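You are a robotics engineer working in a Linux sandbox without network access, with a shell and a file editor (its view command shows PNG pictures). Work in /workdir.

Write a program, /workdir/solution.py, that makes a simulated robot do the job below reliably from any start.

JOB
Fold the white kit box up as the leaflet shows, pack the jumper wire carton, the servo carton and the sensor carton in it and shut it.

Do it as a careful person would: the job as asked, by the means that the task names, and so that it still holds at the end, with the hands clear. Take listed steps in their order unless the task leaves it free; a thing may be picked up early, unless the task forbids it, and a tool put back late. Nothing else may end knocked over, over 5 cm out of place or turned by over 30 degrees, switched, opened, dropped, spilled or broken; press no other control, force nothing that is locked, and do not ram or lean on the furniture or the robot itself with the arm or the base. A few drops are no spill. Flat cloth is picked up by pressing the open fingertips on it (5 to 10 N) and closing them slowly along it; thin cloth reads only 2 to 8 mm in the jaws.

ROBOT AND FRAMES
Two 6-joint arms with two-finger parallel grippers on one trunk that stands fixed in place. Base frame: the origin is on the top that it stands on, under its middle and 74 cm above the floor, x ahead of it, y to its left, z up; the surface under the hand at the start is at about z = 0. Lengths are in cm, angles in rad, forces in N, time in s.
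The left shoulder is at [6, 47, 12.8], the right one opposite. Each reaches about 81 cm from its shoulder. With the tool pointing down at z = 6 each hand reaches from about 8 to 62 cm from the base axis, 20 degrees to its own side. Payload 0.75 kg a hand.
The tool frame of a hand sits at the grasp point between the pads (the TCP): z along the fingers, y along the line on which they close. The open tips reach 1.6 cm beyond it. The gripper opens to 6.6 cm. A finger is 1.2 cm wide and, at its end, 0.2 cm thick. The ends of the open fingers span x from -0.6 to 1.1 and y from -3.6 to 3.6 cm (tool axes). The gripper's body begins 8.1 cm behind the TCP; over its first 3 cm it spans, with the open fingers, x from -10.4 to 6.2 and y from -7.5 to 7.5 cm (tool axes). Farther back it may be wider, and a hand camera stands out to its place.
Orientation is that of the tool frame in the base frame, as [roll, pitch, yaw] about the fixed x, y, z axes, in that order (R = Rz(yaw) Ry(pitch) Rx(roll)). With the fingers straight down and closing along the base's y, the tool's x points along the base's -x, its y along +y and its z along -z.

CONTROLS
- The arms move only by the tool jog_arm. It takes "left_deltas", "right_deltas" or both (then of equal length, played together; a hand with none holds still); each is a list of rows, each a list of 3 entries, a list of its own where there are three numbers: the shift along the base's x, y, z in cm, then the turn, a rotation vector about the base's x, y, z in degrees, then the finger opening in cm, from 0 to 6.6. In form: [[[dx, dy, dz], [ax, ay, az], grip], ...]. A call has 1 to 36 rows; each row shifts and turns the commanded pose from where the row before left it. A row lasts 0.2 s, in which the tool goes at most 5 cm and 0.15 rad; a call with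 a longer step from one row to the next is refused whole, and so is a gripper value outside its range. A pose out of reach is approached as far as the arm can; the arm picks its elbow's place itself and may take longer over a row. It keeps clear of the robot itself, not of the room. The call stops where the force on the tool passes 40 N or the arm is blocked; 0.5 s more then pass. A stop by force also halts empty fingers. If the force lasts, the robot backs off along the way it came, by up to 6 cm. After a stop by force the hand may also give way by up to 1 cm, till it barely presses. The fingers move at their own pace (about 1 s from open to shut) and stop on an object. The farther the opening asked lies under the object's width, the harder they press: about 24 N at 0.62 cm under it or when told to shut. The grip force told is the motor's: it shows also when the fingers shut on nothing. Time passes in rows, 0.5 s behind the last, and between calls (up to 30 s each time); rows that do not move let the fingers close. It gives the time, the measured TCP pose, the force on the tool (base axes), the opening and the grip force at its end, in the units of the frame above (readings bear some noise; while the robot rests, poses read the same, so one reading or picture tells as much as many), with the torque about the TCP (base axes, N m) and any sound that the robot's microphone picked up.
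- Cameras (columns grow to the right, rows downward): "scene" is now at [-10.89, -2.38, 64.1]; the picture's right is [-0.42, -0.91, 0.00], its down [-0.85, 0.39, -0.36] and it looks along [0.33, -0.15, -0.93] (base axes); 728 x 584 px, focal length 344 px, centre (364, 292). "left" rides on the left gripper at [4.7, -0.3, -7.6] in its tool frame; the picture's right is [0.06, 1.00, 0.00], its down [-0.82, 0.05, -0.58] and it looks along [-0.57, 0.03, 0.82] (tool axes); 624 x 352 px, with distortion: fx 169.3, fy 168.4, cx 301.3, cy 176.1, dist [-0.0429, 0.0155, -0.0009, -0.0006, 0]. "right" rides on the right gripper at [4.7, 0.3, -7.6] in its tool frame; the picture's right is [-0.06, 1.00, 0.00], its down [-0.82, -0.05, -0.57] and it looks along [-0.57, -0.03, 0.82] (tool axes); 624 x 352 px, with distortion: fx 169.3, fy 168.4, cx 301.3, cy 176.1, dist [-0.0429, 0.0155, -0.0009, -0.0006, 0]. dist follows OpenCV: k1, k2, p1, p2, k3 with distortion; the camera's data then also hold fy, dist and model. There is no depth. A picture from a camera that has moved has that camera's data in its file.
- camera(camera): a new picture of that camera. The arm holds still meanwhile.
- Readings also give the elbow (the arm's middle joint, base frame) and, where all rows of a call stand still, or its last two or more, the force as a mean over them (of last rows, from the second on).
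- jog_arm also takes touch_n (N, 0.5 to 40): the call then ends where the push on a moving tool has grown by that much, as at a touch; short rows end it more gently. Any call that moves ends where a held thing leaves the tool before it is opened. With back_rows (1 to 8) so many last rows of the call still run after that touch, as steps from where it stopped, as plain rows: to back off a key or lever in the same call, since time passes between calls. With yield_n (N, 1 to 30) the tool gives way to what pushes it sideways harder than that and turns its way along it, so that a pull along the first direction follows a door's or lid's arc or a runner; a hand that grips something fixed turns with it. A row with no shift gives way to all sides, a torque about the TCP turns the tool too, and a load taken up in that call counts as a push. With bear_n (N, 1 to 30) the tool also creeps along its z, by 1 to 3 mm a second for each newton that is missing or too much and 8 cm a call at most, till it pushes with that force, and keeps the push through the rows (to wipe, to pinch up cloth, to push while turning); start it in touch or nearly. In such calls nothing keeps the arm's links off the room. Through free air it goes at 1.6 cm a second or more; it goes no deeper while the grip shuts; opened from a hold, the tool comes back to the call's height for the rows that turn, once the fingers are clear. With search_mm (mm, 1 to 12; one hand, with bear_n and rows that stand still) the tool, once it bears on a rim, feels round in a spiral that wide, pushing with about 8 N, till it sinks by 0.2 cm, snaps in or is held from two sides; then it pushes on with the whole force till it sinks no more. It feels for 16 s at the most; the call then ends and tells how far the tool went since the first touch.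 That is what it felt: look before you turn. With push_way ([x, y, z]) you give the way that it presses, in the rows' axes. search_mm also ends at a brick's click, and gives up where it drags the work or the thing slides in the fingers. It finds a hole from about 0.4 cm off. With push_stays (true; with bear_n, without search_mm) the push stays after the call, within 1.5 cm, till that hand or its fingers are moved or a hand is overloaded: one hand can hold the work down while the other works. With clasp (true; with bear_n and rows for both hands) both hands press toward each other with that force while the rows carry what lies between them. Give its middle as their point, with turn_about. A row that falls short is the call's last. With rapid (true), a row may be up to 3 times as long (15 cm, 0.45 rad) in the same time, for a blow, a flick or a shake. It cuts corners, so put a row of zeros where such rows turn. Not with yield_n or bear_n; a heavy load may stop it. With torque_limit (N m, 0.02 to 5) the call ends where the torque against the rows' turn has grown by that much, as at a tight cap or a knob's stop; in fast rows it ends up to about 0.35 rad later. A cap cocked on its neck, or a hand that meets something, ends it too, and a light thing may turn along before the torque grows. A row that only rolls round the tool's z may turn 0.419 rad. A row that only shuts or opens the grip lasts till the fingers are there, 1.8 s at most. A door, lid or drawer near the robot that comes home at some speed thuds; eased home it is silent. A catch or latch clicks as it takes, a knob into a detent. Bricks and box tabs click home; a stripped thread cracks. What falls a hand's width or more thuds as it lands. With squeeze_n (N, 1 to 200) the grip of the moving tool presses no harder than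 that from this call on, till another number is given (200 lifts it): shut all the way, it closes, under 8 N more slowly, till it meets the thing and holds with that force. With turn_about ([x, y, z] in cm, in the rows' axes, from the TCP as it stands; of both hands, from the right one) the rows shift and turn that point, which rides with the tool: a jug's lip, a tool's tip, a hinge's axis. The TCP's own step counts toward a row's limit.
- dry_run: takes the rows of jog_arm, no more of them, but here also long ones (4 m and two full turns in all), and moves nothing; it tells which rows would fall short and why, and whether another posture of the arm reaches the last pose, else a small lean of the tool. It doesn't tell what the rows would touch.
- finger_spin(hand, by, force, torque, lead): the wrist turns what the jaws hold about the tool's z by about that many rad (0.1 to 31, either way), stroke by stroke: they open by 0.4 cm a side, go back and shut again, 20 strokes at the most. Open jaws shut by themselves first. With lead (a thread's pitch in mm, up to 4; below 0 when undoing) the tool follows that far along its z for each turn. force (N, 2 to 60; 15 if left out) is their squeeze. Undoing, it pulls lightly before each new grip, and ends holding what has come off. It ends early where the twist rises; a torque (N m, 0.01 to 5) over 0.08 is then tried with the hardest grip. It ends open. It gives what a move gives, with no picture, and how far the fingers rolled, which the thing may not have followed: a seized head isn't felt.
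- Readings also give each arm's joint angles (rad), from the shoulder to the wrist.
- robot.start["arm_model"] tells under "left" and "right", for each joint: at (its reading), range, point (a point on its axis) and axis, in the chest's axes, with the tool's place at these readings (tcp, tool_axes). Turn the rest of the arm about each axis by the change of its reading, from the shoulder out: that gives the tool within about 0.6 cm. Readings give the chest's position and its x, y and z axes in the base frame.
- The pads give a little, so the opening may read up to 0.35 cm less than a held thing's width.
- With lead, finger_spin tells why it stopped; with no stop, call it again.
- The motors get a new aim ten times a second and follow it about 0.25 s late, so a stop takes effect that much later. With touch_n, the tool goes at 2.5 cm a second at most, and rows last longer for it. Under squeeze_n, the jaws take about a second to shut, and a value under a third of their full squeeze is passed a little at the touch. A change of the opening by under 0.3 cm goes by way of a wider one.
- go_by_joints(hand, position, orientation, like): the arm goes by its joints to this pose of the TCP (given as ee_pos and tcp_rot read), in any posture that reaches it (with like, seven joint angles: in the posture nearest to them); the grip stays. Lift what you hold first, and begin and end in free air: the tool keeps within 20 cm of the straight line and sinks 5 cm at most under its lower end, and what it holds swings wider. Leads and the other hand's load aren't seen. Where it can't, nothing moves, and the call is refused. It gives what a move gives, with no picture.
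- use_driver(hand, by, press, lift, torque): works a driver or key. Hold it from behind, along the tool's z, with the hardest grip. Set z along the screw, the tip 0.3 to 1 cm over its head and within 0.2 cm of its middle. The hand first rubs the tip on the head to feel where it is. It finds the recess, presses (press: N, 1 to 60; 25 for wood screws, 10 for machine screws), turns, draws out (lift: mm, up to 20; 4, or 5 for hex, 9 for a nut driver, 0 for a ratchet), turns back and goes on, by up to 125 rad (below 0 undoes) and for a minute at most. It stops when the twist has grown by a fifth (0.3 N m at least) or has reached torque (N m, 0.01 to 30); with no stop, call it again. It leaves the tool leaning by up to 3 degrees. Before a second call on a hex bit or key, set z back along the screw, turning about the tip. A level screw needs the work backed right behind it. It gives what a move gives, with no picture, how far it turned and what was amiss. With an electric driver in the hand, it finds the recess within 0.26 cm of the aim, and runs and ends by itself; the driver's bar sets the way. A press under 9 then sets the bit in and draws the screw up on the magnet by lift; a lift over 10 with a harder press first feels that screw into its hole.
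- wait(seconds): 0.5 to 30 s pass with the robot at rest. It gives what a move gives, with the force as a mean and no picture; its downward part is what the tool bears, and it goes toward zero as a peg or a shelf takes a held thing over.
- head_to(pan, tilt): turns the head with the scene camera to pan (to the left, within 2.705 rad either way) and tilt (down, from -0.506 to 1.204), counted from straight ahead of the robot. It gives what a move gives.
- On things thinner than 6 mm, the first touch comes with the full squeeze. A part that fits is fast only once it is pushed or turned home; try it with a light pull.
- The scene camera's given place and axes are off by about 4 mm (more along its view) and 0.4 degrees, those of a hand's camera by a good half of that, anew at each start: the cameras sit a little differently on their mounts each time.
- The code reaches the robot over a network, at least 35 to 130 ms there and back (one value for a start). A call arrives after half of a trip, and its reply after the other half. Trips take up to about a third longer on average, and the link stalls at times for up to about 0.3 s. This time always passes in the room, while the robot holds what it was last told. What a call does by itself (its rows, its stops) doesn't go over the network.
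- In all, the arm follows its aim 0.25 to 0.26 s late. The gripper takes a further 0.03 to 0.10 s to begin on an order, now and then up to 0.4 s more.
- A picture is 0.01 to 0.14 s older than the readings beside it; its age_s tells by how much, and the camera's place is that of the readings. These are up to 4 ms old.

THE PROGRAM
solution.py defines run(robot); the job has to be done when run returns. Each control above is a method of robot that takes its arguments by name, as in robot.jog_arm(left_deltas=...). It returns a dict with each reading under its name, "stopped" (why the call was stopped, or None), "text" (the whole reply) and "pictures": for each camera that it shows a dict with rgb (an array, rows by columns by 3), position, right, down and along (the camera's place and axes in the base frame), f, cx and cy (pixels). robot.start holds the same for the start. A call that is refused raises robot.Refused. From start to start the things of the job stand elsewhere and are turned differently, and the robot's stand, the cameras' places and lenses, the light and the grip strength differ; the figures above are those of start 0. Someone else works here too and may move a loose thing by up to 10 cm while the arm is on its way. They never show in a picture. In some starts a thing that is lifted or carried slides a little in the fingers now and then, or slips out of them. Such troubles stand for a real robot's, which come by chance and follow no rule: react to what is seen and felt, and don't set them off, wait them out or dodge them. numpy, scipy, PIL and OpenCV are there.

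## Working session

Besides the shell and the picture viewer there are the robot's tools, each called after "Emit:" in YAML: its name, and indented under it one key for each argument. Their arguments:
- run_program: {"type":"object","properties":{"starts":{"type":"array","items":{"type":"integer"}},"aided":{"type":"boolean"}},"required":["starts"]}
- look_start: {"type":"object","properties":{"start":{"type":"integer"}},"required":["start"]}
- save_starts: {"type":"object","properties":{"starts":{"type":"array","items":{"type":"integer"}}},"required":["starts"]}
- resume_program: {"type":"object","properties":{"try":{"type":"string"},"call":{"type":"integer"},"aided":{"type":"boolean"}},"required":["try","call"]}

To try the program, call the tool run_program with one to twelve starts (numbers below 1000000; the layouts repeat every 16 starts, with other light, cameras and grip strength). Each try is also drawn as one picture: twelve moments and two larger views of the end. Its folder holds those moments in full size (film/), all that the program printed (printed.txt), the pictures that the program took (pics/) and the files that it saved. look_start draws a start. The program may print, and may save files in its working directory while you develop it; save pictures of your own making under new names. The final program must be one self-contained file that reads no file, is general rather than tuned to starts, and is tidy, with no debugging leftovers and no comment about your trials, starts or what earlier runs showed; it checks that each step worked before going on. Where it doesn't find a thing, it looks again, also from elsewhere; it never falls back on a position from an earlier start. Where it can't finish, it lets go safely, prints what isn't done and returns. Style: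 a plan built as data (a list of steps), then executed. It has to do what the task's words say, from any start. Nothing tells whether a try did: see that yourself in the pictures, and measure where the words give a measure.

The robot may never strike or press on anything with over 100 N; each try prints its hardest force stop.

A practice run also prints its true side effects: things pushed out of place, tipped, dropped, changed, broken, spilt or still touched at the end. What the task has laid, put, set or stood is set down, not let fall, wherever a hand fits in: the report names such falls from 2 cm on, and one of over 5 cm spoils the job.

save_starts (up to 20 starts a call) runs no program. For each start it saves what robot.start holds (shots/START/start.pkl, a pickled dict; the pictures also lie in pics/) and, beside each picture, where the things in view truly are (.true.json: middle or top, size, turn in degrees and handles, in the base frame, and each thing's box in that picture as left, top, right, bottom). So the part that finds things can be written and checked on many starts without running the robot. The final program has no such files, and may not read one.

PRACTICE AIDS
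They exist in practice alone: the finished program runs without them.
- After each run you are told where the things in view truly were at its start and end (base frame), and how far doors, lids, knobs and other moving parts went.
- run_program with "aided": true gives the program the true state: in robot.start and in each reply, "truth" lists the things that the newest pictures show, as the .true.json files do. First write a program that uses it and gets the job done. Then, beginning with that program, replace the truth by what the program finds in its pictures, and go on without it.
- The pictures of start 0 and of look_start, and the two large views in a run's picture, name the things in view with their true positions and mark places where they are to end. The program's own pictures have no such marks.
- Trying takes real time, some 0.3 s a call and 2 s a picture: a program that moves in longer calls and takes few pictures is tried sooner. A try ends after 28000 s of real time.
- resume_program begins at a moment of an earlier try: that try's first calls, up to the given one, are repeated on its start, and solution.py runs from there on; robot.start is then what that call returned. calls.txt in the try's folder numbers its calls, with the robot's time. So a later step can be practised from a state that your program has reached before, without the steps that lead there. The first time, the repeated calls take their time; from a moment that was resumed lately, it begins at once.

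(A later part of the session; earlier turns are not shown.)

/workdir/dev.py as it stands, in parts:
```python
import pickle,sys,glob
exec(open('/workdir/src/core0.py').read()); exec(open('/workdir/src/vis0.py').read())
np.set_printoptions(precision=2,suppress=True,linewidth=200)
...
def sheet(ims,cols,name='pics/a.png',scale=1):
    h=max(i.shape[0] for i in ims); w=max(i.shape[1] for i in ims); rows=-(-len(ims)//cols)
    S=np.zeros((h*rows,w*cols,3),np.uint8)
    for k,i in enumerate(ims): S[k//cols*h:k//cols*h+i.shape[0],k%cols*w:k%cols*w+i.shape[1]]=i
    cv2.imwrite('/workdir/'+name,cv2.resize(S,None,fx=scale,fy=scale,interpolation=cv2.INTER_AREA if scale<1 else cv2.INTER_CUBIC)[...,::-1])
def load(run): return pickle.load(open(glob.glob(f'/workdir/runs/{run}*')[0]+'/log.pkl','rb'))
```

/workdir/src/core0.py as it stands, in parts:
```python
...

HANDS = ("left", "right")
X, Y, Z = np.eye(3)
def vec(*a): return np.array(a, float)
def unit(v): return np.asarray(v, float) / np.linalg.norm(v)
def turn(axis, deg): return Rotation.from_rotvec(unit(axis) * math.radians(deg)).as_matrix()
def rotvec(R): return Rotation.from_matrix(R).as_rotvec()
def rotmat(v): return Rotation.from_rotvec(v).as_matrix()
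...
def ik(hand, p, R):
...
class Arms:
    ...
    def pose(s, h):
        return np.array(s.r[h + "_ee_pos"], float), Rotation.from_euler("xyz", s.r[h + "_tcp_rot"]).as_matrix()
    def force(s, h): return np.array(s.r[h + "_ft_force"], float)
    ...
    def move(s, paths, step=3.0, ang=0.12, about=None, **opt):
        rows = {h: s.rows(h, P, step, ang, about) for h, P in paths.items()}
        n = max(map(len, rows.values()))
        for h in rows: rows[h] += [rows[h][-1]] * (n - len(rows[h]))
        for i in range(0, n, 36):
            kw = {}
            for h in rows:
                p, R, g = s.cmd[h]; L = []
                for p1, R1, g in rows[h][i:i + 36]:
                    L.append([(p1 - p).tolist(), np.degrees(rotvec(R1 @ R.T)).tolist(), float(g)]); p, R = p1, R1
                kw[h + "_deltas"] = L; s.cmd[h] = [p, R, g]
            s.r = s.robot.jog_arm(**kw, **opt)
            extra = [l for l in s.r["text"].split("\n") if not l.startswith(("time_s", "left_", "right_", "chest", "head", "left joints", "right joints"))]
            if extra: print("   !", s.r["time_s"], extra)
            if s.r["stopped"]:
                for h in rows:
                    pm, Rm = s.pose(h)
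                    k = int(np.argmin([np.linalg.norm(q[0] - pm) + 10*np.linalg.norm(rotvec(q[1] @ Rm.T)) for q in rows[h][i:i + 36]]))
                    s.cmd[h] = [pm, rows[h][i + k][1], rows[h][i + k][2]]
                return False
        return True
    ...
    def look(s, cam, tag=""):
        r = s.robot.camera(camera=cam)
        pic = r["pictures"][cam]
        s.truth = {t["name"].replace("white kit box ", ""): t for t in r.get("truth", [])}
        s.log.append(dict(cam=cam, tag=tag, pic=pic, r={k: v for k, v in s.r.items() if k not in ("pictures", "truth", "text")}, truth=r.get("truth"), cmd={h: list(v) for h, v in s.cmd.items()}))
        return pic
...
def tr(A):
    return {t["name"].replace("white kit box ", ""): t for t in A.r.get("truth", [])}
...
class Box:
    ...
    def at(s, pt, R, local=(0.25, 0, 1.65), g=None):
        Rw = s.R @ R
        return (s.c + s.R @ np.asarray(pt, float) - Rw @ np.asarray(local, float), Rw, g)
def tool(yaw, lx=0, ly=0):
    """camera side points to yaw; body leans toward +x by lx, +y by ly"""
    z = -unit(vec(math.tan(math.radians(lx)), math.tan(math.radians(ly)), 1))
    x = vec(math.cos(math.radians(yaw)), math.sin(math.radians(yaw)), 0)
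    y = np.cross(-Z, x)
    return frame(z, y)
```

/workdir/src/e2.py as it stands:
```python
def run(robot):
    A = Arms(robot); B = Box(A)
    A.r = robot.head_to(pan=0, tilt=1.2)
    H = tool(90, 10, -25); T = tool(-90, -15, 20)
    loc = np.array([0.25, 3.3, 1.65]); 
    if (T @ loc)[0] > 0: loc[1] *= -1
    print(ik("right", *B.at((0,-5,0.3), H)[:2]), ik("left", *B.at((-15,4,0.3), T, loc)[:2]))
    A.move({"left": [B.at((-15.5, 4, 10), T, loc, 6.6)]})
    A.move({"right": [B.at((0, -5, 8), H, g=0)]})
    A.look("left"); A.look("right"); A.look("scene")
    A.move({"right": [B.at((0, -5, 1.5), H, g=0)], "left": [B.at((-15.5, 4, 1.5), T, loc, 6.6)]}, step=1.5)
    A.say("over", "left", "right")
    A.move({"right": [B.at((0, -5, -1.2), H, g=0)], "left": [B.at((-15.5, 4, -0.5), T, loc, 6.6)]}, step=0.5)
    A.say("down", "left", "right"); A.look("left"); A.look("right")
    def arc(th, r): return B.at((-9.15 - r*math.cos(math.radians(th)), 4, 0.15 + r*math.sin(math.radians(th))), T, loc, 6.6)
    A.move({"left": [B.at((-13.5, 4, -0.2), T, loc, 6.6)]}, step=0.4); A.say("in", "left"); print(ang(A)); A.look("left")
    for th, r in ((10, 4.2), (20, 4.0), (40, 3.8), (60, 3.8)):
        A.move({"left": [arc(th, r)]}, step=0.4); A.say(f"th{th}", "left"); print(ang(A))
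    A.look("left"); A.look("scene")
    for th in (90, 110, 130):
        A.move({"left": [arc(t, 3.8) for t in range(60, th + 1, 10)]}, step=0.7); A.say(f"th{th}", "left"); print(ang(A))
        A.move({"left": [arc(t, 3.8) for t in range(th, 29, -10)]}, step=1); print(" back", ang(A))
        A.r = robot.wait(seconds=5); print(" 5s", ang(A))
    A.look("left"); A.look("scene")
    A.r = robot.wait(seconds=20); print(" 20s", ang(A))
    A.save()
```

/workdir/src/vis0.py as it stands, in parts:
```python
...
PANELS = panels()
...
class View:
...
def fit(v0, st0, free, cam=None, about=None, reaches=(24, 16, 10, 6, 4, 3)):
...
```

View /workdir/pics/a.png

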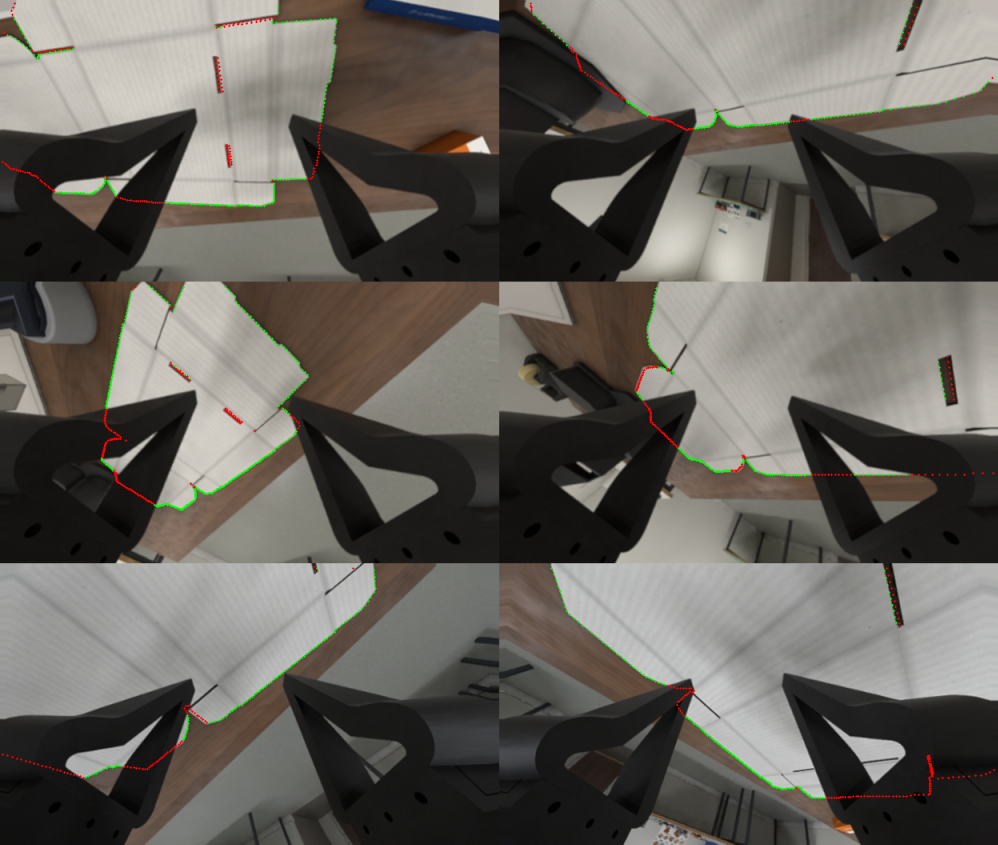

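```bash
cd /workdir; python3 - <<'E'
s=open('src/core0.py').read()
s=s.replace('''"left joints", "right joints"))]''','''"left joints", "right joints", "stops so far"))]''').replace('''print("   !", s.r["time_s"], extra)''','''print("   !", s.r["time_s"], [e[:130] for e in extra])''')
s=s.replace('''HANDS = ("left", "right")''','''HANDS = ("left", "right")
_out = open("out.txt", "w") if __name__ != "__main__" and __name__ != "dev" else None
_print = print
if _out:
    def print(*a): _print(*a, file=_out, flush=True)''')
open('src/core0.py','w').write(s)
s=open('src/e2.py').read()
s=s.replace("B.at((-15.5, 4, -0.5)","B.at((-15.5, 4, -1.8)").replace("B.at((-13.5, 4, -0.2)","B.at((-13.3, 4, -1.3)")
open('src/e2.py','w').write(s)
E
cat src/core0.py src/e2.py > solution.py
```

```text
(no output)
```

Emit:
run_program:
  starts: [6]
  aided: true

```text
start 6: the program ran to its end; ended at 70 s after 30 calls; force stops 1, the hardest at 41 N; side effects: pack box is still touched; picture: runs/006_start6/film.png
truly, at the start (base frame, cm): white kit box middle [25.4, 4.9, 0.2], turned -19.0 degrees; jumper wire carton middle [-0.2, -17.0, 0.9], turned -109.0 degrees; white kit box inside top [25.5, 5.1, 0.3], turned -19.0 degrees; servo carton middle [24.9, -26.6, 1.0], turned 128.0 degrees; sensor carton middle [34.3, -16.8, 1.0], turned 23.0 degrees; white kit box right side middle [36.4, 1.0, 0.2], turned to -0.0 degrees (shut 90.0, open 0.0); white kit box right back ear middle [40.1, 11.6, 0.2], turned to 0.0 degrees (shut 90.0, open 0.0); box leaflet middle [55.9, 6.4, 13.3], turned -91.0 degrees; white kit box right front ear middle [32.7, -9.6, 0.2], turned to -0.0 degrees (shut 90.0, open 0.0); white kit box back wall middle [29.1, 15.5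, 0.2], turned to -0.0 degrees (shut 90.0, open 0.0); white kit box front wall middle [21.7, -5.7, 0.2], turned to 0.0 degrees (shut 90.0, open 0.0); white kit box wall top middle [20.7, -8.4, 0.2], turned to 0.0 degrees (shut 90.0, open 0.0); white kit box inner wall middle [19.8, -11.1, 0.2], turned to 0.0 degrees (shut 90.0, open 0.0); white kit box right lid wing middle [42.9, 22.4, 0.2], turned to 0.0 degrees (shut 90.0, open 0.0); white kit box left side middle [14.3, 8.8, 0.2], turned to 0.0 degrees (shut 90.0, open 0.0); white kit box lid middle [32.7, 25.6, 0.2], turned to 0.0 degrees (shut 90.0, open 0.0)
truly, at the end (base frame, cm): white kit box middle [25.6, 5.5, 0.2], turned -19.0 degrees; jumper wire carton middle [-0.2, -17.0, 0.9], turned -109.0 degrees; white kit box inside top [25.6, 5.7, 0.3], turned -19.0 degrees; servo carton middle [24.9, -26.6, 1.0], turned 128.0 degrees; sensor carton middle [34.3, -16.8, 1.0], turned 23.0 degrees; white kit box front wall middle [21.9, -5.1, 0.2], turned to 0.0 degrees (shut 90.0, open 0.0); white kit box left side middle [14.5, 9.4, 0.2], turned to 0.0 degrees (shut 90.0, open 0.0); white kit box wall top middle [20.9, -7.8, 0.2], turned to -0.0 degrees (shut 90.0, open 0.0); white kit box left back ear middle [18.2, 19.9, 0.2], turned to 0.0 degrees (shut 90.0, open 0.0); white kit box inner wall middle [20.0, -10.5, 0.2], turned to -0.0 degrees (shut 90.0, open 0.0); white kit box right front ear middle [32.9, -8.9, 0.2], turned to 0.0 degrees (shut 90.0, open 0.0); white kit box right side middle [36.6, 1.7, 0.2], turned to 0.1 degrees (shut 90.0, open 0.0); white kit box back wall middle [29.2, 16.1, 0.2], turned to 0.0 degrees (shut 90.0, open 0.0); white kit box left front ear middle [10.8, -1.3, 0.2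], turned to 0.0 degrees (shut 90.0, open 0.0); white kit box left lid wing middle [22.8, 30.0, 0.2], turned to 0.0 degrees (shut 90.0, open 0.0); white kit box right back ear middle [40.3, 12.2, 0.2], turned to 0.0 degrees (shut 90.0, open 0.0)
truly, parts that move: white kit box right side turns from 90 (shut) to 0 (open) degrees: -0 at the start, -0 to 0.1 on the way, 0.1 at the end; white kit box right back ear turns from 90 (shut) to 0 (open) degrees: 0 at the start, 0 to 0 on the way, 0 at the end; white kit box right front ear turns from 90 (shut) to 0 (open) degrees: -0 at the start, -0 to -0 on the way, 0 at the end; white kit box back wall turns from 90 (shut) to 0 (open) degrees: -0 at the start, -0 to -0 on the way, 0 at the end; white kit box front wall turns from 90 (shut) to 0 (open) degrees: 0 at the start, 0 to 0 on the way, 0 at the end; white kit box wall top turns from 90 (shut) to 0 (open) degrees: 0 at the start, 0 to 0 on the way, -0 at the end; white kit box inner wall turns from 90 (shut) to 0 (open) degrees: 0 at the start, 0 to 0 on the way, -0 at the end; white kit box right lid wing turns from 90 (shut) to 0 (open) degrees: 0 at the start, 0 to 0 on the way, 0 at the end
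```

```bash
cd /workdir; cat $(ls -d runs/* | tail -1)/out.txt
```

```text
[1.12149742 0.4161144  1.80891199 0.41316919 0.53791025 2.67255824] [ 1.30085703  0.00470779  2.3932004  -0.04331632  0.31968363  2.62194204]
  10.2 over l p=[14.87 13.9   5.06] d=[-0.17  0.08  1.38] dr=[ 0.4 -1.2  0.3] F=[-0.2 -0.6  5.9] gap=6.6
  10.2 over r p=[23.66 -0.99  3.08] d=[-0.06 -0.21  0.21] dr=[-1.4 -0.2  0.1] F=[1.4 3.1 5.1] gap=0.01
  12.2 down l p=[14.89 13.92  2.26] d=[-0.15  0.1   1.88] dr=[ 0.1 -1.5  0.1] F=[-2.8 12.3 32.4] gap=6.6
  12.2 down r p=[23.81 -0.44  1.98] d=[0.09 0.34 1.81] dr=[ 0.5 -0.8  0.1] F=[-0.3 -3.3 21.1] gap=0.01
   ! 13.8 ['stopped in row 5 (left hand): the force on the tool passed its limit at 41 N (the readings are from after the stop); the commanded']
  13.8 in l p=[15.12 13.73  2.27] d=[0. 0. 0.] dr=[ 0.1 -0.9 -0.5] F=[ 2.1 -4.6  2.7] gap=6.59
(([25.6, 5.5, 0.2], -19.0, 0), {})
  15.7 th10 l p=[16.8  13.35  3.01] d=[-0.33  0.25 -0.04] dr=[-0.1 -0.7 -0.5] F=[-3.5  7.4 -1.3] gap=6.6
(([25.6, 5.5, 0.2], -19.0, 0), {})
  16.6 th20 l p=[17.18 13.3   3.27] d=[-0.31  0.33 -0.42] dr=[ 0.5 -0.6 -0.6] F=[-2.4  5.  -4.5] gap=6.6
(([25.6, 5.5, 0.2], -19.0, 0), {})
  18.0 th40 l p=[17.94 12.99  3.94] d=[-0.35  0.29 -0.83] dr=[ 1.1 -0.5 -0.7] F=[-2.1  0.4 -7.5] gap=6.6
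(([25.6, 5.5, 0.2], -19.0, 0), {})
  19.4 th60 l p=[18.86 12.73  4.62] d=[-0.38  0.36 -1.  ] dr=[ 1.3 -0.5 -0.6] F=[-0.6  0.2 -8.9] gap=6.6
(([25.6, 5.5, 0.2], -19.0, 0), {})
  20.9 th90 l p=[20.69 11.86  6.08] d=[-0.35  0.11 -0.05] dr=[-0.  -0.8 -0.6] F=[-4.   7.8 -1.4] gap=6.6
(([25.6, 5.5, 0.2], -19.0, 0), {})
 back (([25.6, 5.5, 0.2], -19.0, 0), {})
 5s (([25.6, 5.5, 0.2], -19.0, 0), {})
  30.6 th110 l p=[21.92 11.48  5.91] d=[-0.35  0.15  0.01] dr=[-0.2 -1.  -0.6] F=[-5.5  9.  -0.3] gap=6.6
(([25.6, 5.5, 0.2], -19.0, 0), {})
 back (([25.6, 5.5, 0.2], -19.0, 0), {})
 5s (([25.6, 5.5, 0.2], -19.0, 0), {})
  41.1 th130 l p=[22.92 11.15  5.23] d=[-0.43  0.19 -0.01] dr=[ 0.  -0.8 -0.6] F=[-5.2  9.7  1.8] gap=6.6
(([25.6, 5.5, 0.2], -19.0, 0), {})
 back (([25.6, 5.5, 0.2], -19.0, 0), {})
 5s (([25.6, 5.5, 0.2], -19.0, 0), {})
 20s (([25.6, 5.5, 0.2], -19.0, 0), {})
```

```bash
cd /workdir; cat > src/ex.py <<'E'
TN={'front wall':'front','wall top':'top','inner wall':'inner','back wall':'back','lid':'lid','lid flap':'flap','right side':'side+','left side':'side-','right front ear':'fear+','left front ear':'fear-','right back ear':'bear+','left back ear':'bear-','right lid wing':'wing+','left lid wing':'wing-'}
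TIP = vec(0.25, 0, 1.65)
class Ex(Arms):
    def __init__(s, robot):
        super().__init__(robot); s.st = {}; s.err = {h: (np.zeros(3), np.eye(3)) for h in HANDS}
        try:
            d = pickle.load(open(f"/workdir/state.pkl", "rb")) if robot.start["time_s"] > 1 else None
        except Exception: d = None
        if d:
            k = min(d, key=lambda e: abs(e[0] - robot.start["time_s"])); s.cmd, s.err, s.st = k[1:]
            print("resumed", k[0], robot.start["time_s"])
        s.hist = [e for e in d if e[0] <= k[0]] if d else []; s.upd()
    def upd(s):
        T = tr(s)
        if "white kit box" in T:
            b = T["white kit box"]; s.st.update(x=b["centre"][0], y=b["centre"][1], yaw=b["yaw"]); s.tilt = b["tilt"]
        for k, n in TN.items():
            if k in T: s.st[n] = T[k]["now"]
    def move(s, *a, **k):
        ok = super().move(*a, **k); s.upd()
        s.hist.append((s.r["time_s"], {h: list(v) for h, v in s.cmd.items()}, dict(s.err), dict(s.st)))
        return ok
    def save(s):
        super().save(); pickle.dump(s.hist, open("state.pkl", "wb"))
    def show(s, tag, *hs):
        s.upd(); txt = ""
        for h in hs:
            p, R = s.true(h); txt += f" | {h[0]} tip={np.round(s.inbox(p + R @ TIP), 1)} F={np.round(s.BR().T @ s.force(h))} g={s.r[h+'_finger_gap']}"
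        print(f"{s.r['time_s']:5.1f} {tag} box=({s.st['x']},{s.st['y']},{s.st['yaw']},t{getattr(s,'tilt',0)})", " ".join(f"{k}={v:.0f}" for k, v in s.st.items() if k in PANELS and abs(v) > 0.9), txt)
    def BR(s): return turn(Z, s.st["yaw"])
    def inbox(s, p): return s.BR().T @ (p - vec(s.st["x"], s.st["y"], 0))
    def at(s, pt, R, local=TIP, g=None):
        Rw = s.BR() @ R
        return (vec(s.st["x"], s.st["y"], 0) + s.BR() @ np.asarray(pt, float) - Rw @ np.asarray(local, float), Rw, g)
    def true(s, h):
        p, R = s.pose(h); d, E = s.err[h]
        return p + R @ TIP + d - R @ E @ TIP, R @ E
    def read(s, h, P):
        d, E = s.err[h]; R = P[1] @ E.T
        return (P[0] + P[1] @ TIP - d - R @ TIP, R, P[2])
    def sight(s, h):
        pic = s.look(h); s.r["truth"] = s.log[-1]["truth"]; s.upd(); p, R = s.pose(h)
        f = fit(View(pic), s.st, {}, cam=[.5]*3 + [.04]*3, about=p + R @ TIP)
        if f and f["good"].sum() > 40 and f["sd"][:3].max() < 0.25:
            s.err[h] = (f["x"][:3], R.T @ rotmat(f["x"][3:]) @ R)
        print("     sight", h, f and (np.round(f["x"][:3], 2), np.round(np.degrees(f["x"][3:]), 1), int(f["good"].sum()), round(f["sd"][:3].max(), 2)))
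    def scene(s):
        s.look("scene"); s.r["truth"] = s.log[-1]["truth"]; s.upd()
    def go(s, h, *path, **k):
        return s.move({h: [s.read(h, P) for P in path]}, **k)
    def fine(s, h, P, tol=0.2, n=4, w=(1, 1, 1)):
        P = s.read(h, P)
        for _ in range(n):
            p, R = s.pose(h); e = (P[0] + P[1] @ TIP - p - R @ TIP) * w
            if np.linalg.norm(e) < tol: break
            c = s.cmd[h]; R2 = rotmat(0.7 * rotvec(P[1] @ R.T)) @ c[1]
            s.move({h: [(c[0] + c[1] @ TIP + e - R2 @ TIP, R2, None)]}, step=1)
    def rel(s, h, d, g=None, **k): return s.move({h: [(s.cmd[h][0] + np.asarray(d, float), None, g)]}, **k)
    def on(s, h, *path, **k):
        """continue from where the hand truly is, keeping the present lag"""
        p, R = s.pose(h); c = s.cmd[h]; D = c[1] @ R.T; d = c[0] - p
        return s.move({h: [(P[0] + d, D @ P[1], P[2]) for P in (s.read(h, P) for P in path)]}, **k)
    def touch(s, h, dist=3.5, n=3):
        c = list(s.cmd[h]); ok = s.rel(h, -dist * Z, step=0.25, touch_n=n)
        if not ok: s.cmd[h] = [vec(c[0][0], c[0][1], s.pose(h)[0][2]), c[1], c[2]]
        return not ok
    def grip(s, h, g, **k): return s.move({h: [(None, None, g)]}, **k)
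def finger(R, way, g=6.6):
    return vec(0.25, g / 2 * np.sign(R[:, 1] @ way), 1.65)
E
cat > src/e2.py <<'E'
def run(robot):
    A = Ex(robot)
    A.r = robot.head_to(pan=0, tilt=1.2)
    H = tool(90, 10, -25); T = tool(-90, -8, 15); loc = finger(T, -X)
    A.go("left", A.at((-15, 4, 8), T, loc, 6.6))
    A.go("right", A.at((0, -5, 8), H, g=0)); A.scene()
    A.sight("left"); A.sight("right")
    A.go("right", A.at((0, -5, 2), H, g=0)); A.touch("right"); A.show("t", "right"); A.rel("right", -1.2*Z, step=.4); A.show("hold", "right")
    A.go("left", A.at((-14.8, 4, 1.5), T, loc, 6.6)); A.sight("left"); A.fine("left", A.at((-14.8, 4, 1.5), T, loc, 6.6), w=(1,1,0)); A.show("fine", "left")
    A.touch("left"); A.show("touch", "left"); A.sight("left"); A.show("touch", "left")
    for g in (5.6, 4.8, 4.0):
        A.grip("left", g); A.show("g", "left")
    loc = finger(T, -X, 4.0)
    def arc(th, r): return A.at((-9.15 - r*math.cos(math.radians(th)), 4, 0.15 + r*math.sin(math.radians(th))), T, loc, 4.0)
    for th, r in ((10, 4.4), (20, 4.2), (40, 3.8), (60, 3.8)):
        A.go("left", arc(th, r), step=0.4); A.show(f"th{th}", "left")
    A.look("left"); A.scene()
    for th in (90, 110, 130):
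        A.go("left", *[arc(t, 3.8) for t in range(60, th + 1, 10)], step=0.7); A.show(f"th{th}", "left")
        A.go("left", *[arc(t, 3.8) for t in range(th, 39, -10)], step=1); A.show(" back")
        A.r = robot.wait(seconds=5); A.show(" 5s")
    A.look("left"); A.scene()
    A.r = robot.wait(seconds=20); A.show(" 20s")
    A.save()
E
cat > mk <<'E'
#!/bin/bash
cd /workdir; cat src/core0.py src/vis0.py src/ex.py src/$1.py > solution.py
E
cat > last <<'E'
#!/bin/bash
d=$(ls -d /workdir/runs/* | tail -1); echo $d; cp $d/state.pkl /workdir/state.pkl 2>/dev/null; cat $d/out.txt | cut -c1-220
E
chmod +x mk last; ./mk e2
```

```text
(no output)
```

Emit:
run_program:
  starts: [6]
  aided: true

```text
start 6: the program ran to its end; ended at 75 s after 34 calls; force stops 0; side effects: pack box is still touched; picture: runs/007_start6/film.png
truly, at the start (base frame, cm): white kit box middle [25.4, 4.9, 0.2], turned -19.0 degrees; jumper wire carton middle [-0.2, -17.0, 0.9], turned -109.0 degrees; white kit box inside top [25.5, 5.1, 0.3], turned -19.0 degrees; servo carton middle [24.9, -26.6, 1.0], turned 128.0 degrees; sensor carton middle [34.3, -16.8, 1.0], turned 23.0 degrees; white kit box right side middle [36.4, 1.0, 0.2], turned to -0.0 degrees (shut 90.0, open 0.0); white kit box right back ear middle [40.1, 11.6, 0.2], turned to 0.0 degrees (shut 90.0, open 0.0); box leaflet middle [55.9, 6.4, 13.3], turned -91.0 degrees; white kit box right front ear middle [32.7, -9.6, 0.2], turned to -0.0 degrees (shut 90.0, open 0.0); white kit box back wall middle [29.1, 15.5, 0.2], turned to -0.0 degrees (shut 90.0, open 0.0); white kit box front wall middle [21.7, -5.7, 0.2], turned to 0.0 degrees (shut 90.0, open 0.0); white kit box wall top middle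 [20.7, -8.4, 0.2], turned to 0.0 degrees (shut 90.0, open 0.0); white kit box inner wall middle [19.8, -11.1, 0.2], turned to 0.0 degrees (shut 90.0, open 0.0); white kit box right lid wing middle [42.9, 22.4, 0.2], turned to 0.0 degrees (shut 90.0, open 0.0); white kit box left side middle [14.3, 8.8, 0.2], turned to 0.0 degrees (shut 90.0, open 0.0); white kit box lid middle [32.7, 25.6, 0.2], turned to 0.0 degrees (shut 90.0, open 0.0)
truly, at the end (base frame, cm): white kit box middle [26.0, 4.7, 0.2], turned -18.0 degrees; jumper wire carton middle [-0.2, -17.0, 0.9], turned -109.0 degrees; white kit box inside top [26.0, 4.9, 0.3], turned -18.0 degrees; servo carton middle [24.9, -26.6, 1.0], turned 128.0 degrees; sensor carton middle [34.3, -16.8, 1.0], turned 23.0 degrees; white kit box front wall middle [22.5, -5.9, 0.2], turned to 0.0 degrees (shut 90.0, open 0.0); white kit box left side middle [14.9, 8.4, 0.2], turned to -0.0 degrees (shut 90.0, open 0.0); white kit box left back ear middle [18.4, 19.0, 0.2], turned to 0.0 degrees (shut 90.0, open 0.0); white kit box wall top middle [21.5, -8.7, 0.2], turned to 0.0 degrees (shut 90.0, open 0.0); white kit box inner wall middle [20.7, -11.4, 0.2], turned to 0.0 degrees (shut 90.0, open 0.0); white kit box left front ear middle [11.3, -2.3, 0.2], turned to 0.0 degrees (shut 90.0, open 0.0); white kit box back wall middle [29.5, 15.4, 0.2], turned to -0.0 degrees (shut 90.0, open 0.0); white kit box right front ear middle [33.6, -9.6, 0.2], turned to 0.0 degrees (shut 90.0, open 0.0); white kit box right side middle [37.1, 1.1, 0.2], turned to 0.0 degrees (shut 90.0, open 0.0); white kit box left lid wing middle [22.9, 29.2, 0.2], turned to 0.0 degrees (shut 90.0, open 0.0); white kit box lid middle [32.9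, 25.6, 0.2], turned to 0.0 degrees (shut 90.0, open 0.0)
truly, parts that move: white kit box right side turns from 90 (shut) to 0 (open) degrees: -0 at the start, -0 to -0 on the way, 0 at the end; white kit box right back ear turns from 90 (shut) to 0 (open) degrees: 0 at the start, 0 to 0 on the way, 0 at the end; white kit box right front ear turns from 90 (shut) to 0 (open) degrees: -0 at the start, -0 to -0 on the way, 0 at the end; white kit box back wall turns from 90 (shut) to 0 (open) degrees: -0 at the start, -0 to -0 on the way, -0 at the end; white kit box front wall turns from 90 (shut) to 0 (open) degrees: 0 at the start, 0 to 0 on the way, 0 at the end; white kit box wall top turns from 90 (shut) to 0 (open) degrees: 0 at the start, 0 to 0 on the way, 0 at the end; white kit box inner wall turns from 90 (shut) to 0 (open) degrees: 0 at the start, 0 to 0 on the way, 0 at the end; white kit box right lid wing turns from 90 (shut) to 0 (open) degrees: 0 at the start, 0 to 0 on the way, 0 at the end
```

```bash
/workdir/last
```

```text
/workdir/runs/007_start6
     sight left (array([ 0.15, -0.43,  0.13]), array([-1.4, -1.6, -0.6]), 174, np.float64(0.23))
     sight right (array([ 0.14, -0.08,  0.15]), array([-0.2, -0.8,  3.9]), 102, np.float64(0.36))
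   ! 11.5 ["stopped in row 9 (right hand): the force on the tool changed by as much as was asked; the commanded pose now lies on the row's lin"]
 11.5 t box=(25.4,5.0,-19.0,t0)   | r tip=[ 0.1 -5.3  0.6] F=[ 1.  1. -1.] g=0.0
 12.7 hold box=(25.4,5.1,-19.0,t0)   | r tip=[ 0.  -5.3  0.6] F=[-0.  1. 10.] g=0.0
     sight left (array([ 0.04, -0.56,  0.23]), array([-1.2, -1.3, -0.9]), 135, np.float64(0.2))
 13.9 fine box=(25.4,5.1,-19.0,t0)   | l tip=[-11.6   4.2   2.9] F=[-0. -2.  5.] g=6.6
   ! 16.8 ["stopped in row 11 (left hand): the force on the tool changed by as much as was asked; the commanded pose now lies on the row's lin"]
 16.8 touch box=(25.4,5.1,-19.0,t0)   | l tip=[-11.6   4.2   0.7] F=[1. 1. 6.] g=6.6
     sight left (array([ 0.1 , -0.3 , -0.13]), array([-1. ,  0.1, -1.7]), 74, np.float64(0.18))
 16.8 touch box=(25.4,5.1,-19.0,t0)   | l tip=[-11.6   4.5   0.3] F=[1. 1. 6.] g=6.6
 17.9 g box=(25.4,5.1,-19.0,t0)   | l tip=[-11.7   4.4   0.3] F=[-0. -1.  0.] g=5.61
 18.8 g box=(25.4,5.1,-19.0,t0)   | l tip=[-11.6   4.4   0.3] F=[ 1. -1.  1.] g=4.78
 19.6 g box=(25.7,5.0,-19.0,t0)   | l tip=[-12.    4.5   0.3] F=[ 0. -1.  2.] g=4.0
 20.8 th10 box=(26.0,4.7,-18.0,t0)   | l tip=[-12.    5.1   0.4] F=[-0.  1. -7.] g=3.99
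 22.0 th20 box=(26.0,4.7,-18.0,t0)   | l tip=[-11.4   4.6   1.1] F=[-2.  2. -7.] g=3.99
 23.3 th40 box=(26.0,4.7,-18.0,t0)   | l tip=[-10.4   4.6   1.9] F=[-1. -0. -8.] g=3.99
 24.7 th60 box=(26.0,4.7,-18.0,t0)   | l tip=[-9.4  4.6  2.7] F=[-1. -0. -8.] g=3.99
 26.2 th90 box=(26.0,4.7,-18.0,t0)   | l tip=[-7.3  4.4  4.1] F=[-7.  6. -1.] g=3.99
 28.0  back box=(26.0,4.7,-18.0,t0)  
 33.6  5s box=(26.0,4.7,-18.0,t0)  
 35.6 th110 box=(26.0,4.7,-18.0,t0)   | l tip=[-6.   4.3  4.1] F=[-9.  8.  0.] g=3.99
 37.7  back box=(26.0,4.7,-18.0,t0)  
 43.3  5s box=(26.0,4.7,-18.0,t0)  
 45.7 th130 box=(26.0,4.7,-18.0,t0)   | l tip=[-5.   4.4  3.2] F=[-8.  7.  2.] g=3.99
 48.3  back box=(26.0,4.7,-18.0,t0)  
 53.8  5s box=(26.0,4.7,-18.0,t0)  
 74.5  20s box=(26.0,4.7,-18.0,t0)  
```

```bash
cd /workdir; cat > t.py <<'E'
from dev import *
L=load('007')
ims=[L[k]['pic']['rgb'] for k in (3,4,5)]+[cv2.resize(L[6]['pic']['rgb'][180:356,220:532],None,fx=2,fy=2)]
sheet(ims,2)
E
python3 t.py
```

```text
(no output)
```

View /workdir/pics/a.png

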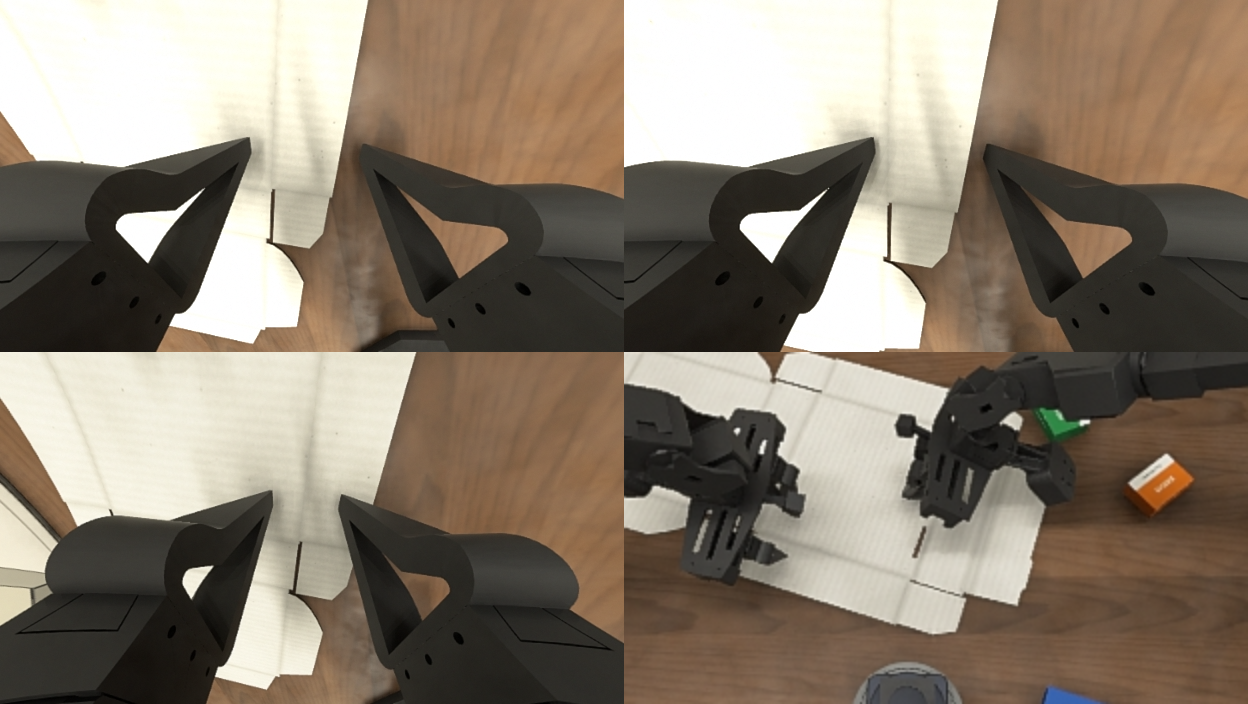

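```bash
cd /workdir; cat > src/e2.py <<'E'
def run(robot):
    A = Ex(robot)
    A.r = robot.head_to(pan=0, tilt=1.2)
    H = tool(90, 10, -25)
    A.go("left", A.at((-15, 4, 8), tool(-90, -8, 15), g=6.6))
    A.go("right", A.at((0, -3, 8), H, g=0)); A.scene()
    A.go("right", A.at((0, -3, 2), H, g=0)); A.touch("right")
    A.move({"right": [(None, None, 0)] * 8}, bear_n=20, push_stays=True, push_way=[0, 0, -1]); A.show("hold", "right")
    for lean, ly in ((8, 15), (25, 15), (40, 5)):
        T = tool(-90, -lean, ly); loc = finger(T, -X)
        A.go("left", A.at((-15.2, 3, 6), T, loc, 6.6)); A.sight("left")
        A.go("left", A.at((-14.6, 3, 1.5), T, loc, 6.6)); A.sight("left"); A.fine("left", A.at((-14.6, 3, 1.5), T, loc, 6.6), w=(1,1,0))
        A.touch("left"); A.look("left")
        def sh(t):
            p, R = A.true("left"); A.show(t + str(np.round(A.inbox(p + R @ finger(T, -X, A.r["left_finger_gap"])), 2)) + str(A.BR().T @ A.force("left") // 1))
        sh("touch")
        ix = A.BR() @ X
        for k in range(4):
            A.rel("left", 0.3 * ix - 0.05 * Z); sh("in")
        A.look("left")
        for k in range(7):
            A.rel("left", 0.1 * ix + 0.3 * Z); sh("up")
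        A.look("left")
        if A.st["side-"] > 5: break
    A.save()
E
./mk e2
```

```text
(no output)
```

Emit:
run_program:
  starts: [6]
  aided: true

```text
start 6: the program ran to its end; ended at 57 s after 73 calls; force stops 0; side effects: pack box is still touched; picture: runs/008_start6/film.png
truly, at the start (base frame, cm): white kit box middle [25.4, 4.9, 0.2], turned -19.0 degrees; jumper wire carton middle [-0.2, -17.0, 0.9], turned -109.0 degrees; white kit box inside top [25.5, 5.1, 0.3], turned -19.0 degrees; servo carton middle [24.9, -26.6, 1.0], turned 128.0 degrees; sensor carton middle [34.3, -16.8, 1.0], turned 23.0 degrees; white kit box right side middle [36.4, 1.0, 0.2], turned to -0.0 degrees (shut 90.0, open 0.0); white kit box right back ear middle [40.1, 11.6, 0.2], turned to 0.0 degrees (shut 90.0, open 0.0); box leaflet middle [55.9, 6.4, 13.3], turned -91.0 degrees; white kit box right front ear middle [32.7, -9.6, 0.2], turned to -0.0 degrees (shut 90.0, open 0.0); white kit box back wall middle [29.1, 15.5, 0.2], turned to -0.0 degrees (shut 90.0, open 0.0); white kit box front wall middle [21.7, -5.7, 0.2], turned to 0.0 degrees (shut 90.0, open 0.0); white kit box wall top middle [20.7, -8.4, 0.2], turned to 0.0 degrees (shut 90.0, open 0.0); white kit box inner wall middle [19.8, -11.1, 0.2], turned to 0.0 degrees (shut 90.0, open 0.0); white kit box right lid wing middle [42.9, 22.4, 0.2], turned to 0.0 degrees (shut 90.0, open 0.0); white kit box left side middle [14.3, 8.8, 0.2], turned to 0.0 degrees (shut 90.0, open 0.0); white kit box lid middle [32.7, 25.6, 0.2], turned to 0.0 degrees (shut 90.0, open 0.0)
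truly, at the end (base frame, cm): white kit box middle [25.6, 5.7, 0.2], turned -19.0 degrees; jumper wire carton middle [-0.2, -17.0, 0.9], turned -109.0 degrees; white kit box inside top [25.7, 5.9, 0.3], turned -19.0 degrees; servo carton middle [24.9, -26.6, 1.0], turned 128.0 degrees; sensor carton middle [34.3, -16.8, 1.0], turned 23.0 degrees; white kit box front wall middle [22.0, -4.9, 0.2], turned to 0.0 degrees (shut 90.0, open 0.0); white kit box wall top middle [21.0, -7.6, 0.2], turned to -0.0 degrees (shut 90.0, open 0.0); white kit box left side middle [14.6, 9.6, 0.2], turned to 0.0 degrees (shut 90.0, open 0.0); white kit box right side middle [36.7, 1.9, 0.2], turned to 0.0 degrees (shut 90.0, open 0.0); white kit box left back ear middle [18.2, 20.1, 0.2], turned to 0.0 degrees (shut 90.0, open 0.0); white kit box inner wall middle [20.1, -10.3, 0.2], turned to -0.0 degrees (shut 90.0, open 0.0); white kit box right front ear middle [33.0, -8.7, 0.2], turned to 0.0 degrees (shut 90.0, open 0.0); white kit box left front ear middle [10.9, -1.1, 0.2], turned to 0.0 degrees (shut 90.0, open 0.0); white kit box back wall middle [29.3, 16.4, 0.2], turned to 0.0 degrees (shut 90.0, open 0.0); white kit box right back ear middle [40.3, 12.5, 0.2], turned to 0.0 degrees (shut 90.0, open 0.0); white kit box left lid wing middle [22.8, 30.3, 0.2], turned to 0.0 degrees (shut 90.0, open 0.0)
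truly, parts that move: white kit box right side turns from 90 (shut) to 0 (open) degrees: -0 at the start, -0 to -0 on the way, 0 at the end; white kit box right back ear turns from 90 (shut) to 0 (open) degrees: 0 at the start, 0 to 0 on the way, 0 at the end; white kit box right front ear turns from 90 (shut) to 0 (open) degrees: -0 at the start, -0 to -0 on the way, 0 at the end; white kit box back wall turns from 90 (shut) to 0 (open) degrees: -0 at the start, -0 to -0 on the way, 0 at the end; white kit box front wall turns from 90 (shut) to 0 (open) degrees: 0 at the start, 0 to 0 on the way, 0 at the end; white kit box wall top turns from 90 (shut) to 0 (open) degrees: 0 at the start, 0 to 0 on the way, -0 at the end; white kit box inner wall turns from 90 (shut) to 0 (open) degrees: 0 at the start, 0 to 0 on the way, -0 at the end; white kit box right lid wing turns from 90 (shut) to 0 (open) degrees: 0 at the start, 0 to 0 on the way, 0 at the end
```

```bash
/workdir/last
```

```text
/workdir/runs/008_start6
   ! 11.2 ["stopped in row 8 (right hand): the force on the tool changed by as much as was asked; the commanded pose now lies on the row's lin"]
 13.4 hold box=(25.6,5.5,-19.0,t0)   | r tip=[-0.  -3.2  0.6] F=[ 1. -8. 22.] g=0.01
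     sight left (array([ 0.19, -0.31,  0.18]), array([-1.4, -1.5, -1. ]), 178, np.float64(0.19))
     sight left (array([ 0.04, -0.6 ,  0.2 ]), array([-1.2, -1.4, -1.1]), 141, np.float64(0.17))
   ! 17.7 ["stopped in row 4 (left hand): the force on the tool changed by as much as was asked; the commanded pose now lies on the row's line"]
 17.7 touch[-14.7    3.17   1.73][ 0. -3. -3.] box=(25.6,5.6,-19.0,t0)  
 18.5 in[-14.64   3.38   1.72][-6.  5. -2.] box=(25.6,5.6,-19.0,t0)  
 19.3 in[-14.34   3.37   1.83][-7.  7.  0.] box=(25.6,5.6,-19.0,t0)  
 20.1 in[-13.97   3.3    1.86][-7.  7. -1.] box=(25.6,5.6,-19.0,t0)  
 20.9 in[-13.76   3.33   1.8 ][-7.  7.  0.] box=(25.6,5.6,-19.0,t0)  
 21.7 up[-13.59   3.3    1.94][-8.  6. -2.] box=(25.6,5.6,-19.0,t0)  
 22.5 up[-13.54   3.4    2.05][-5.  4. -4.] box=(25.6,5.6,-19.0,t0)  
 23.3 up[-13.49   3.44   2.16][-4.  2. -5.] box=(25.6,5.6,-19.0,t0)  
 24.0 up[-13.47   3.42   2.29][-4.  1. -6.] box=(25.6,5.6,-19.0,t0)  
 24.8 up[-13.4    3.47   2.43][-3.  1. -7.] box=(25.6,5.6,-19.0,t0)  
 25.6 up[-13.33   3.48   2.59][-2.  0. -8.] box=(25.6,5.6,-19.0,t0)  
 26.4 up[-13.26   3.54   2.81][-1. -1. -9.] box=(25.6,5.6,-19.0,t0)  
   ! 27.6 ['left hand out of reach, approached as far as the arm can: row 3 (row 3: joint 6 at its end (1 is at the shoulder); short by 0.4 cm']
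     sight left (array([-0.14, -0.49,  0.26]), array([-1.8, -1.1, -1.7]), 167, np.float64(0.24))
   ! 28.5 ['left hand out of reach, approached as far as the arm can: row 1 (row 1: joint 6 at its end (1 is at the shoulder); short by 1.2 cm']
     sight left (array([-0.15, -0.4 ,  0.24]), array([-1.8, -1.1, -1.8]), 168, np.float64(0.25))
   ! 30.2 ['left hand out of reach, approached as far as the arm can: row 1 (row 1: joint 6 at its end (1 is at the shoulder); short by 0.4 cm']
   ! 31.8 ['left hand out of reach, approached as far as the arm can: row 1 (row 1: joint 6 at its end (1 is at the shoulder); short by 0.5 cm']
   ! 33.0 ["stopped in row 3 (left hand): the force on the tool changed by as much as was asked; the commanded pose now lies on the row's line"]
 33.0 touch[-14.43   3.     5.08][-2.  3. -5.] box=(25.6,5.7,-19.0,t0)  
 33.8 in[-14.17   3.15   5.1 ][-5.  6. -1.] box=(25.6,5.7,-19.0,t0)  
 34.6 in[-13.89   3.16   5.17][-6.  7.  0.] box=(25.6,5.7,-19.0,t0)  
 35.4 in[-13.66   3.19   5.15][-6.  7.  0.] box=(25.6,5.7,-19.0,t0)  
 36.1 in[-13.32   3.17   5.12][-7.  8.  0.] box=(25.6,5.7,-19.0,t0)  
 37.0 up[-13.2    3.07   5.29][-4.  6. -2.] box=(25.6,5.7,-19.0,t0)  
 37.8 up[-13.14   3.02   5.46][-5.  5. -4.] box=(25.6,5.7,-19.0,t0)  
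 38.6 up[-13.03   3.1    5.58][-2.  5. -5.] box=(25.6,5.7,-19.0,t0)  
 39.3 up[-12.92   3.15   5.71][-2.  1. -6.] box=(25.6,5.7,-19.0,t0)  
 40.1 up[-12.88   3.11   5.86][ 0.  0. -6.] box=(25.6,5.7,-19.0,t0)  
 40.9 up[-12.78   3.14   6.02][-1. -1. -8.] box=(25.6,5.7,-19.0,t0)  
 41.7 up[-12.66   3.19   6.18][ -1.  -1. -10.] box=(25.6,5.7,-19.0,t0)  
   ! 42.7 ['left hand out of reach, approached as far as the arm can: row 1 (row 1: joint 6 at its end (1 is at the shoulder); short by 0.4 cm']
     sight left (array([-0.16, -0.47,  0.28]), array([-1.8, -1.2, -1.8]), 168, np.float64(0.25))
   ! 43.7 ['left hand out of reach, approached as far as the arm can: row 1 (row 1: joint 6 at its end (1 is at the shoulder); short by 1.2 cm']
     sight left (array([-0.21, -0.48,  0.33]), array([-1.7, -1.1, -1.8]), 168, np.float64(0.24))
   ! 44.7 ['left hand out of reach, approached as far as the arm can: row 1 (row 1: joint 6 at its end (1 is at the shoulder); short by 0.8 cm']
   ! 45.4 ['left hand out of reach, approached as far as the arm can: row 1 (row 1: joint 6 at its end (1 is at the shoulder); short by 0.8 cm']
   ! 46.2 ['left hand out of reach, approached as far as the arm can: row 1 (row 1: joint 6 at its end (1 is at the shoulder); short by 0.7 cm']
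   ! 47.0 ['left hand out of reach, approached as far as the arm can: row 1 (row 1: joint 6 at its end (1 is at the shoulder); short by 0.8 cm']
   ! 48.0 ["stopped in row 2 (left hand): the force on the tool changed by as much as was asked; the commanded pose now lies on the row's line"]
 48.0 touch[-12.89   3.33   6.19][-1.  2. -4.] box=(25.6,5.7,-19.0,t0)  
 48.9 in[-12.81   3.44   6.18][-3.  1.  1.] box=(25.6,5.7,-19.0,t0)  
 49.7 in[-12.54   3.55   6.19][-5.  4.  0.] box=(25.6,5.7,-19.0,t0)  
 50.5 in[-12.31   3.55   6.17][-6.  7.  0.] box=(25.6,5.7,-19.0,t0)  
 51.2 in[-11.99   3.57   6.16][-7.  8.  0.] box=(25.6,5.7,-19.0,t0)  
 52.1 up[-11.93   3.47   6.31][-4.  6. -3.] box=(25.6,5.7,-19.0,t0)  
 52.9 up[-11.85   3.53   6.4 ][-5.  4. -4.] box=(25.6,5.7,-19.0,t0)  
 53.6 up[-11.8    3.48   6.58][-4.  4. -5.] box=(25.6,5.7,-19.0,t0)  
 54.4 up[-11.63   3.47   6.8 ][-2.  2. -6.] box=(25.6,5.7,-19.0,t0)  
 55.2 up[-11.62   3.55   6.86][-1.  1. -8.] box=(25.6,5.7,-19.0,t0)  
 56.0 up[-11.48   3.56   7.05][-2.  1. -8.] box=(25.6,5.7,-19.0,t0)  
 56.7 up[-11.36   3.55   7.26][-1. -2. -8.] box=(25.6,5.7,-19.0,t0)  
```

```bash
cd /workdir; cat >> src/core0.py <<'E'
def chain(hand, q):
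    s = 1 if hand == "right" else -1
    p0 = vec(6, -47 * s, 12.8); A = turn(Z, math.degrees(s * q[0])); d = math.degrees
    p1 = p0 + 30.6 * A @ turn(Y, d(q[1] + 0.197)) @ Z
    B = A @ turn(Y, d(q[1] + q[2])); p2 = p1 + 30.0 * B @ Z
    C = B @ turn(Z, d(s * q[3])); D = C @ turn(Y, d(q[4])); R = D @ turn(Z, d(s * q[5])); p = p2 + 20 * R[:, 2]
    ax = np.array([s * Z, A @ Y, A @ Y, s * B @ Z, C @ Y, s * D @ Z]); at = np.array([p0, p0, p1, p2, p2, p2])
    return p, R, np.vstack([np.cross(ax, p - at).T, ax.T]), (p0, p1, p2)
E
cat > t.py <<'E'
from dev import *
for run in ['005_start11','005_start12']:
  rec=pickle.load(open(f'runs/{run}/rec.pkl','rb'))
  for h in HANDS:
    if run.endswith('12') and h=='right': continue
    T=[];E=[];E2=[];D=[];prev=None;DP=[]
    for e in rec:
        if e['h']!=h: continue
        r=e['r']; qc=ik(h,*e['cmd'][:2]); Rm=Rotation.from_euler('xyz',r[h+'_tcp_rot']).as_matrix(); qm=ik(h,np.array(r[h+'_ee_pos']),Rm); qj=np.delete(r[h+'_joint angles'],2)
        if qc is None or qm is None: break
        p,R,J,_=chain(h,qj); J[:3]/=100
        DP.append(np.r_[p-r[h+'_ee_pos'],np.degrees(rotvec(R@Rm.T))])
        if prev is not None and e['tag']!='wait':
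            T.append(J.T@np.r_[r[h+'_ft_force'],r[h+'_ft_torque']]); E.append(np.degrees(qm-qc)); D.append(np.degrees(qc-prev))
        prev=qc
    T,E,D=map(np.array,(T,E,D)); print(run,h,len(T),'fk-read',np.mean(DP,0),np.std(DP,0))
    for j in range(6):
        m=np.abs(D[:,j])>4
        c=np.linalg.lstsq(np.c_[np.ones(m.sum()),-np.sign(D[m,j])],T[m,j],rcond=None)[0]; rs=np.std(T[m,j]-np.c_[np.ones(m.sum()),-np.sign(D[m,j])]@c)
        k=np.polyfit(T[:,j],E[:,j],1)
        print('  j',j+1,'tau bias,fric',c,round(rs,2),' e=a*tau+b',k,np.std(E[:,j]-np.polyval(k,T[:,j])).round(2))
E
python3 t.py
```

```text
005_start11 left 43 fk-read [ 0.02 -0.03 -0.04  0.01  0.03 -0.05] [0.03 0.03 0.03 0.06 0.06 0.06]
  j 1 tau bias,fric [0.42 0.09] 1.12  e=a*tau+b [0.05 0.12] 0.25
  j 2 tau bias,fric [ 1.33 -1.07] 1.25  e=a*tau+b [-0.29  0.89] 1.18
  j 3 tau bias,fric [0.54 4.71] 1.54  e=a*tau+b [0.17 1.04] 0.71
  j 4 tau bias,fric [-0.08  0.06] 0.21  e=a*tau+b [-0.11 -0.36] 0.67
  j 5 tau bias,fric [ 0.73 -2.87] 2.02  e=a*tau+b [-0.12 -0.32] 0.7
  j 6 tau bias,fric [0.   0.01] 0.04  e=a*tau+b [-0.29  0.28] 0.56
005_start11 right 43 fk-read [ 0.02  0.03 -0.03 -0.02 -0.    0.05] [0.03 0.03 0.03 0.05 0.08 0.07]
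  j 1 tau bias,fric [-0.07 -0.09] 0.77  e=a*tau+b [ 0.13 -0.19] 0.58
  j 2 tau bias,fric [ 0.56 -0.6 ] 0.75  e=a*tau+b [ 0.13 -0.3 ] 1.12
  j 3 tau bias,fric [0.45 3.57] 0.66  e=a*tau+b [ 0.18 -0.26] 0.95
  j 4 tau bias,fric [ 0.06 -0.18] 0.18  e=a*tau+b [-0.68  0.15] 1.12
  j 5 tau bias,fric [ 0.38 -1.27] 1.81  e=a*tau+b [-0.14  1.46] 1.48
  j 6 tau bias,fric [0. 0.] 0.04  e=a*tau+b [ 3.71 -0.02] 1.16
005_start12 left 42 fk-read [ 0.01 -0.03 -0.04  0.03 -0.01 -0.05] [0.04 0.03 0.04 0.07 0.06 0.06]
  j 1 tau bias,fric [0.22 0.67] 1.09  e=a*tau+b [-0.01 -0.47] 0.28
  j 2 tau bias,fric [ 1.18 -1.25] 0.91  e=a*tau+b [-0.21  1.15] 1.26
  j 3 tau bias,fric [0.47 4.71] 1.8  e=a*tau+b [ 0.08 -0.04] 1.33
  j 4 tau bias,fric [-0.06  0.11] 0.22  e=a*tau+b [-0.17  1.29] 0.79
  j 5 tau bias,fric [ 1.01 -3.05] 2.23  e=a*tau+b [-0.01  0.6 ] 1.25
  j 6 tau bias,fric [-0.01  0.01] 0.05  e=a*tau+b [-5.45 -1.09] 0.86
```

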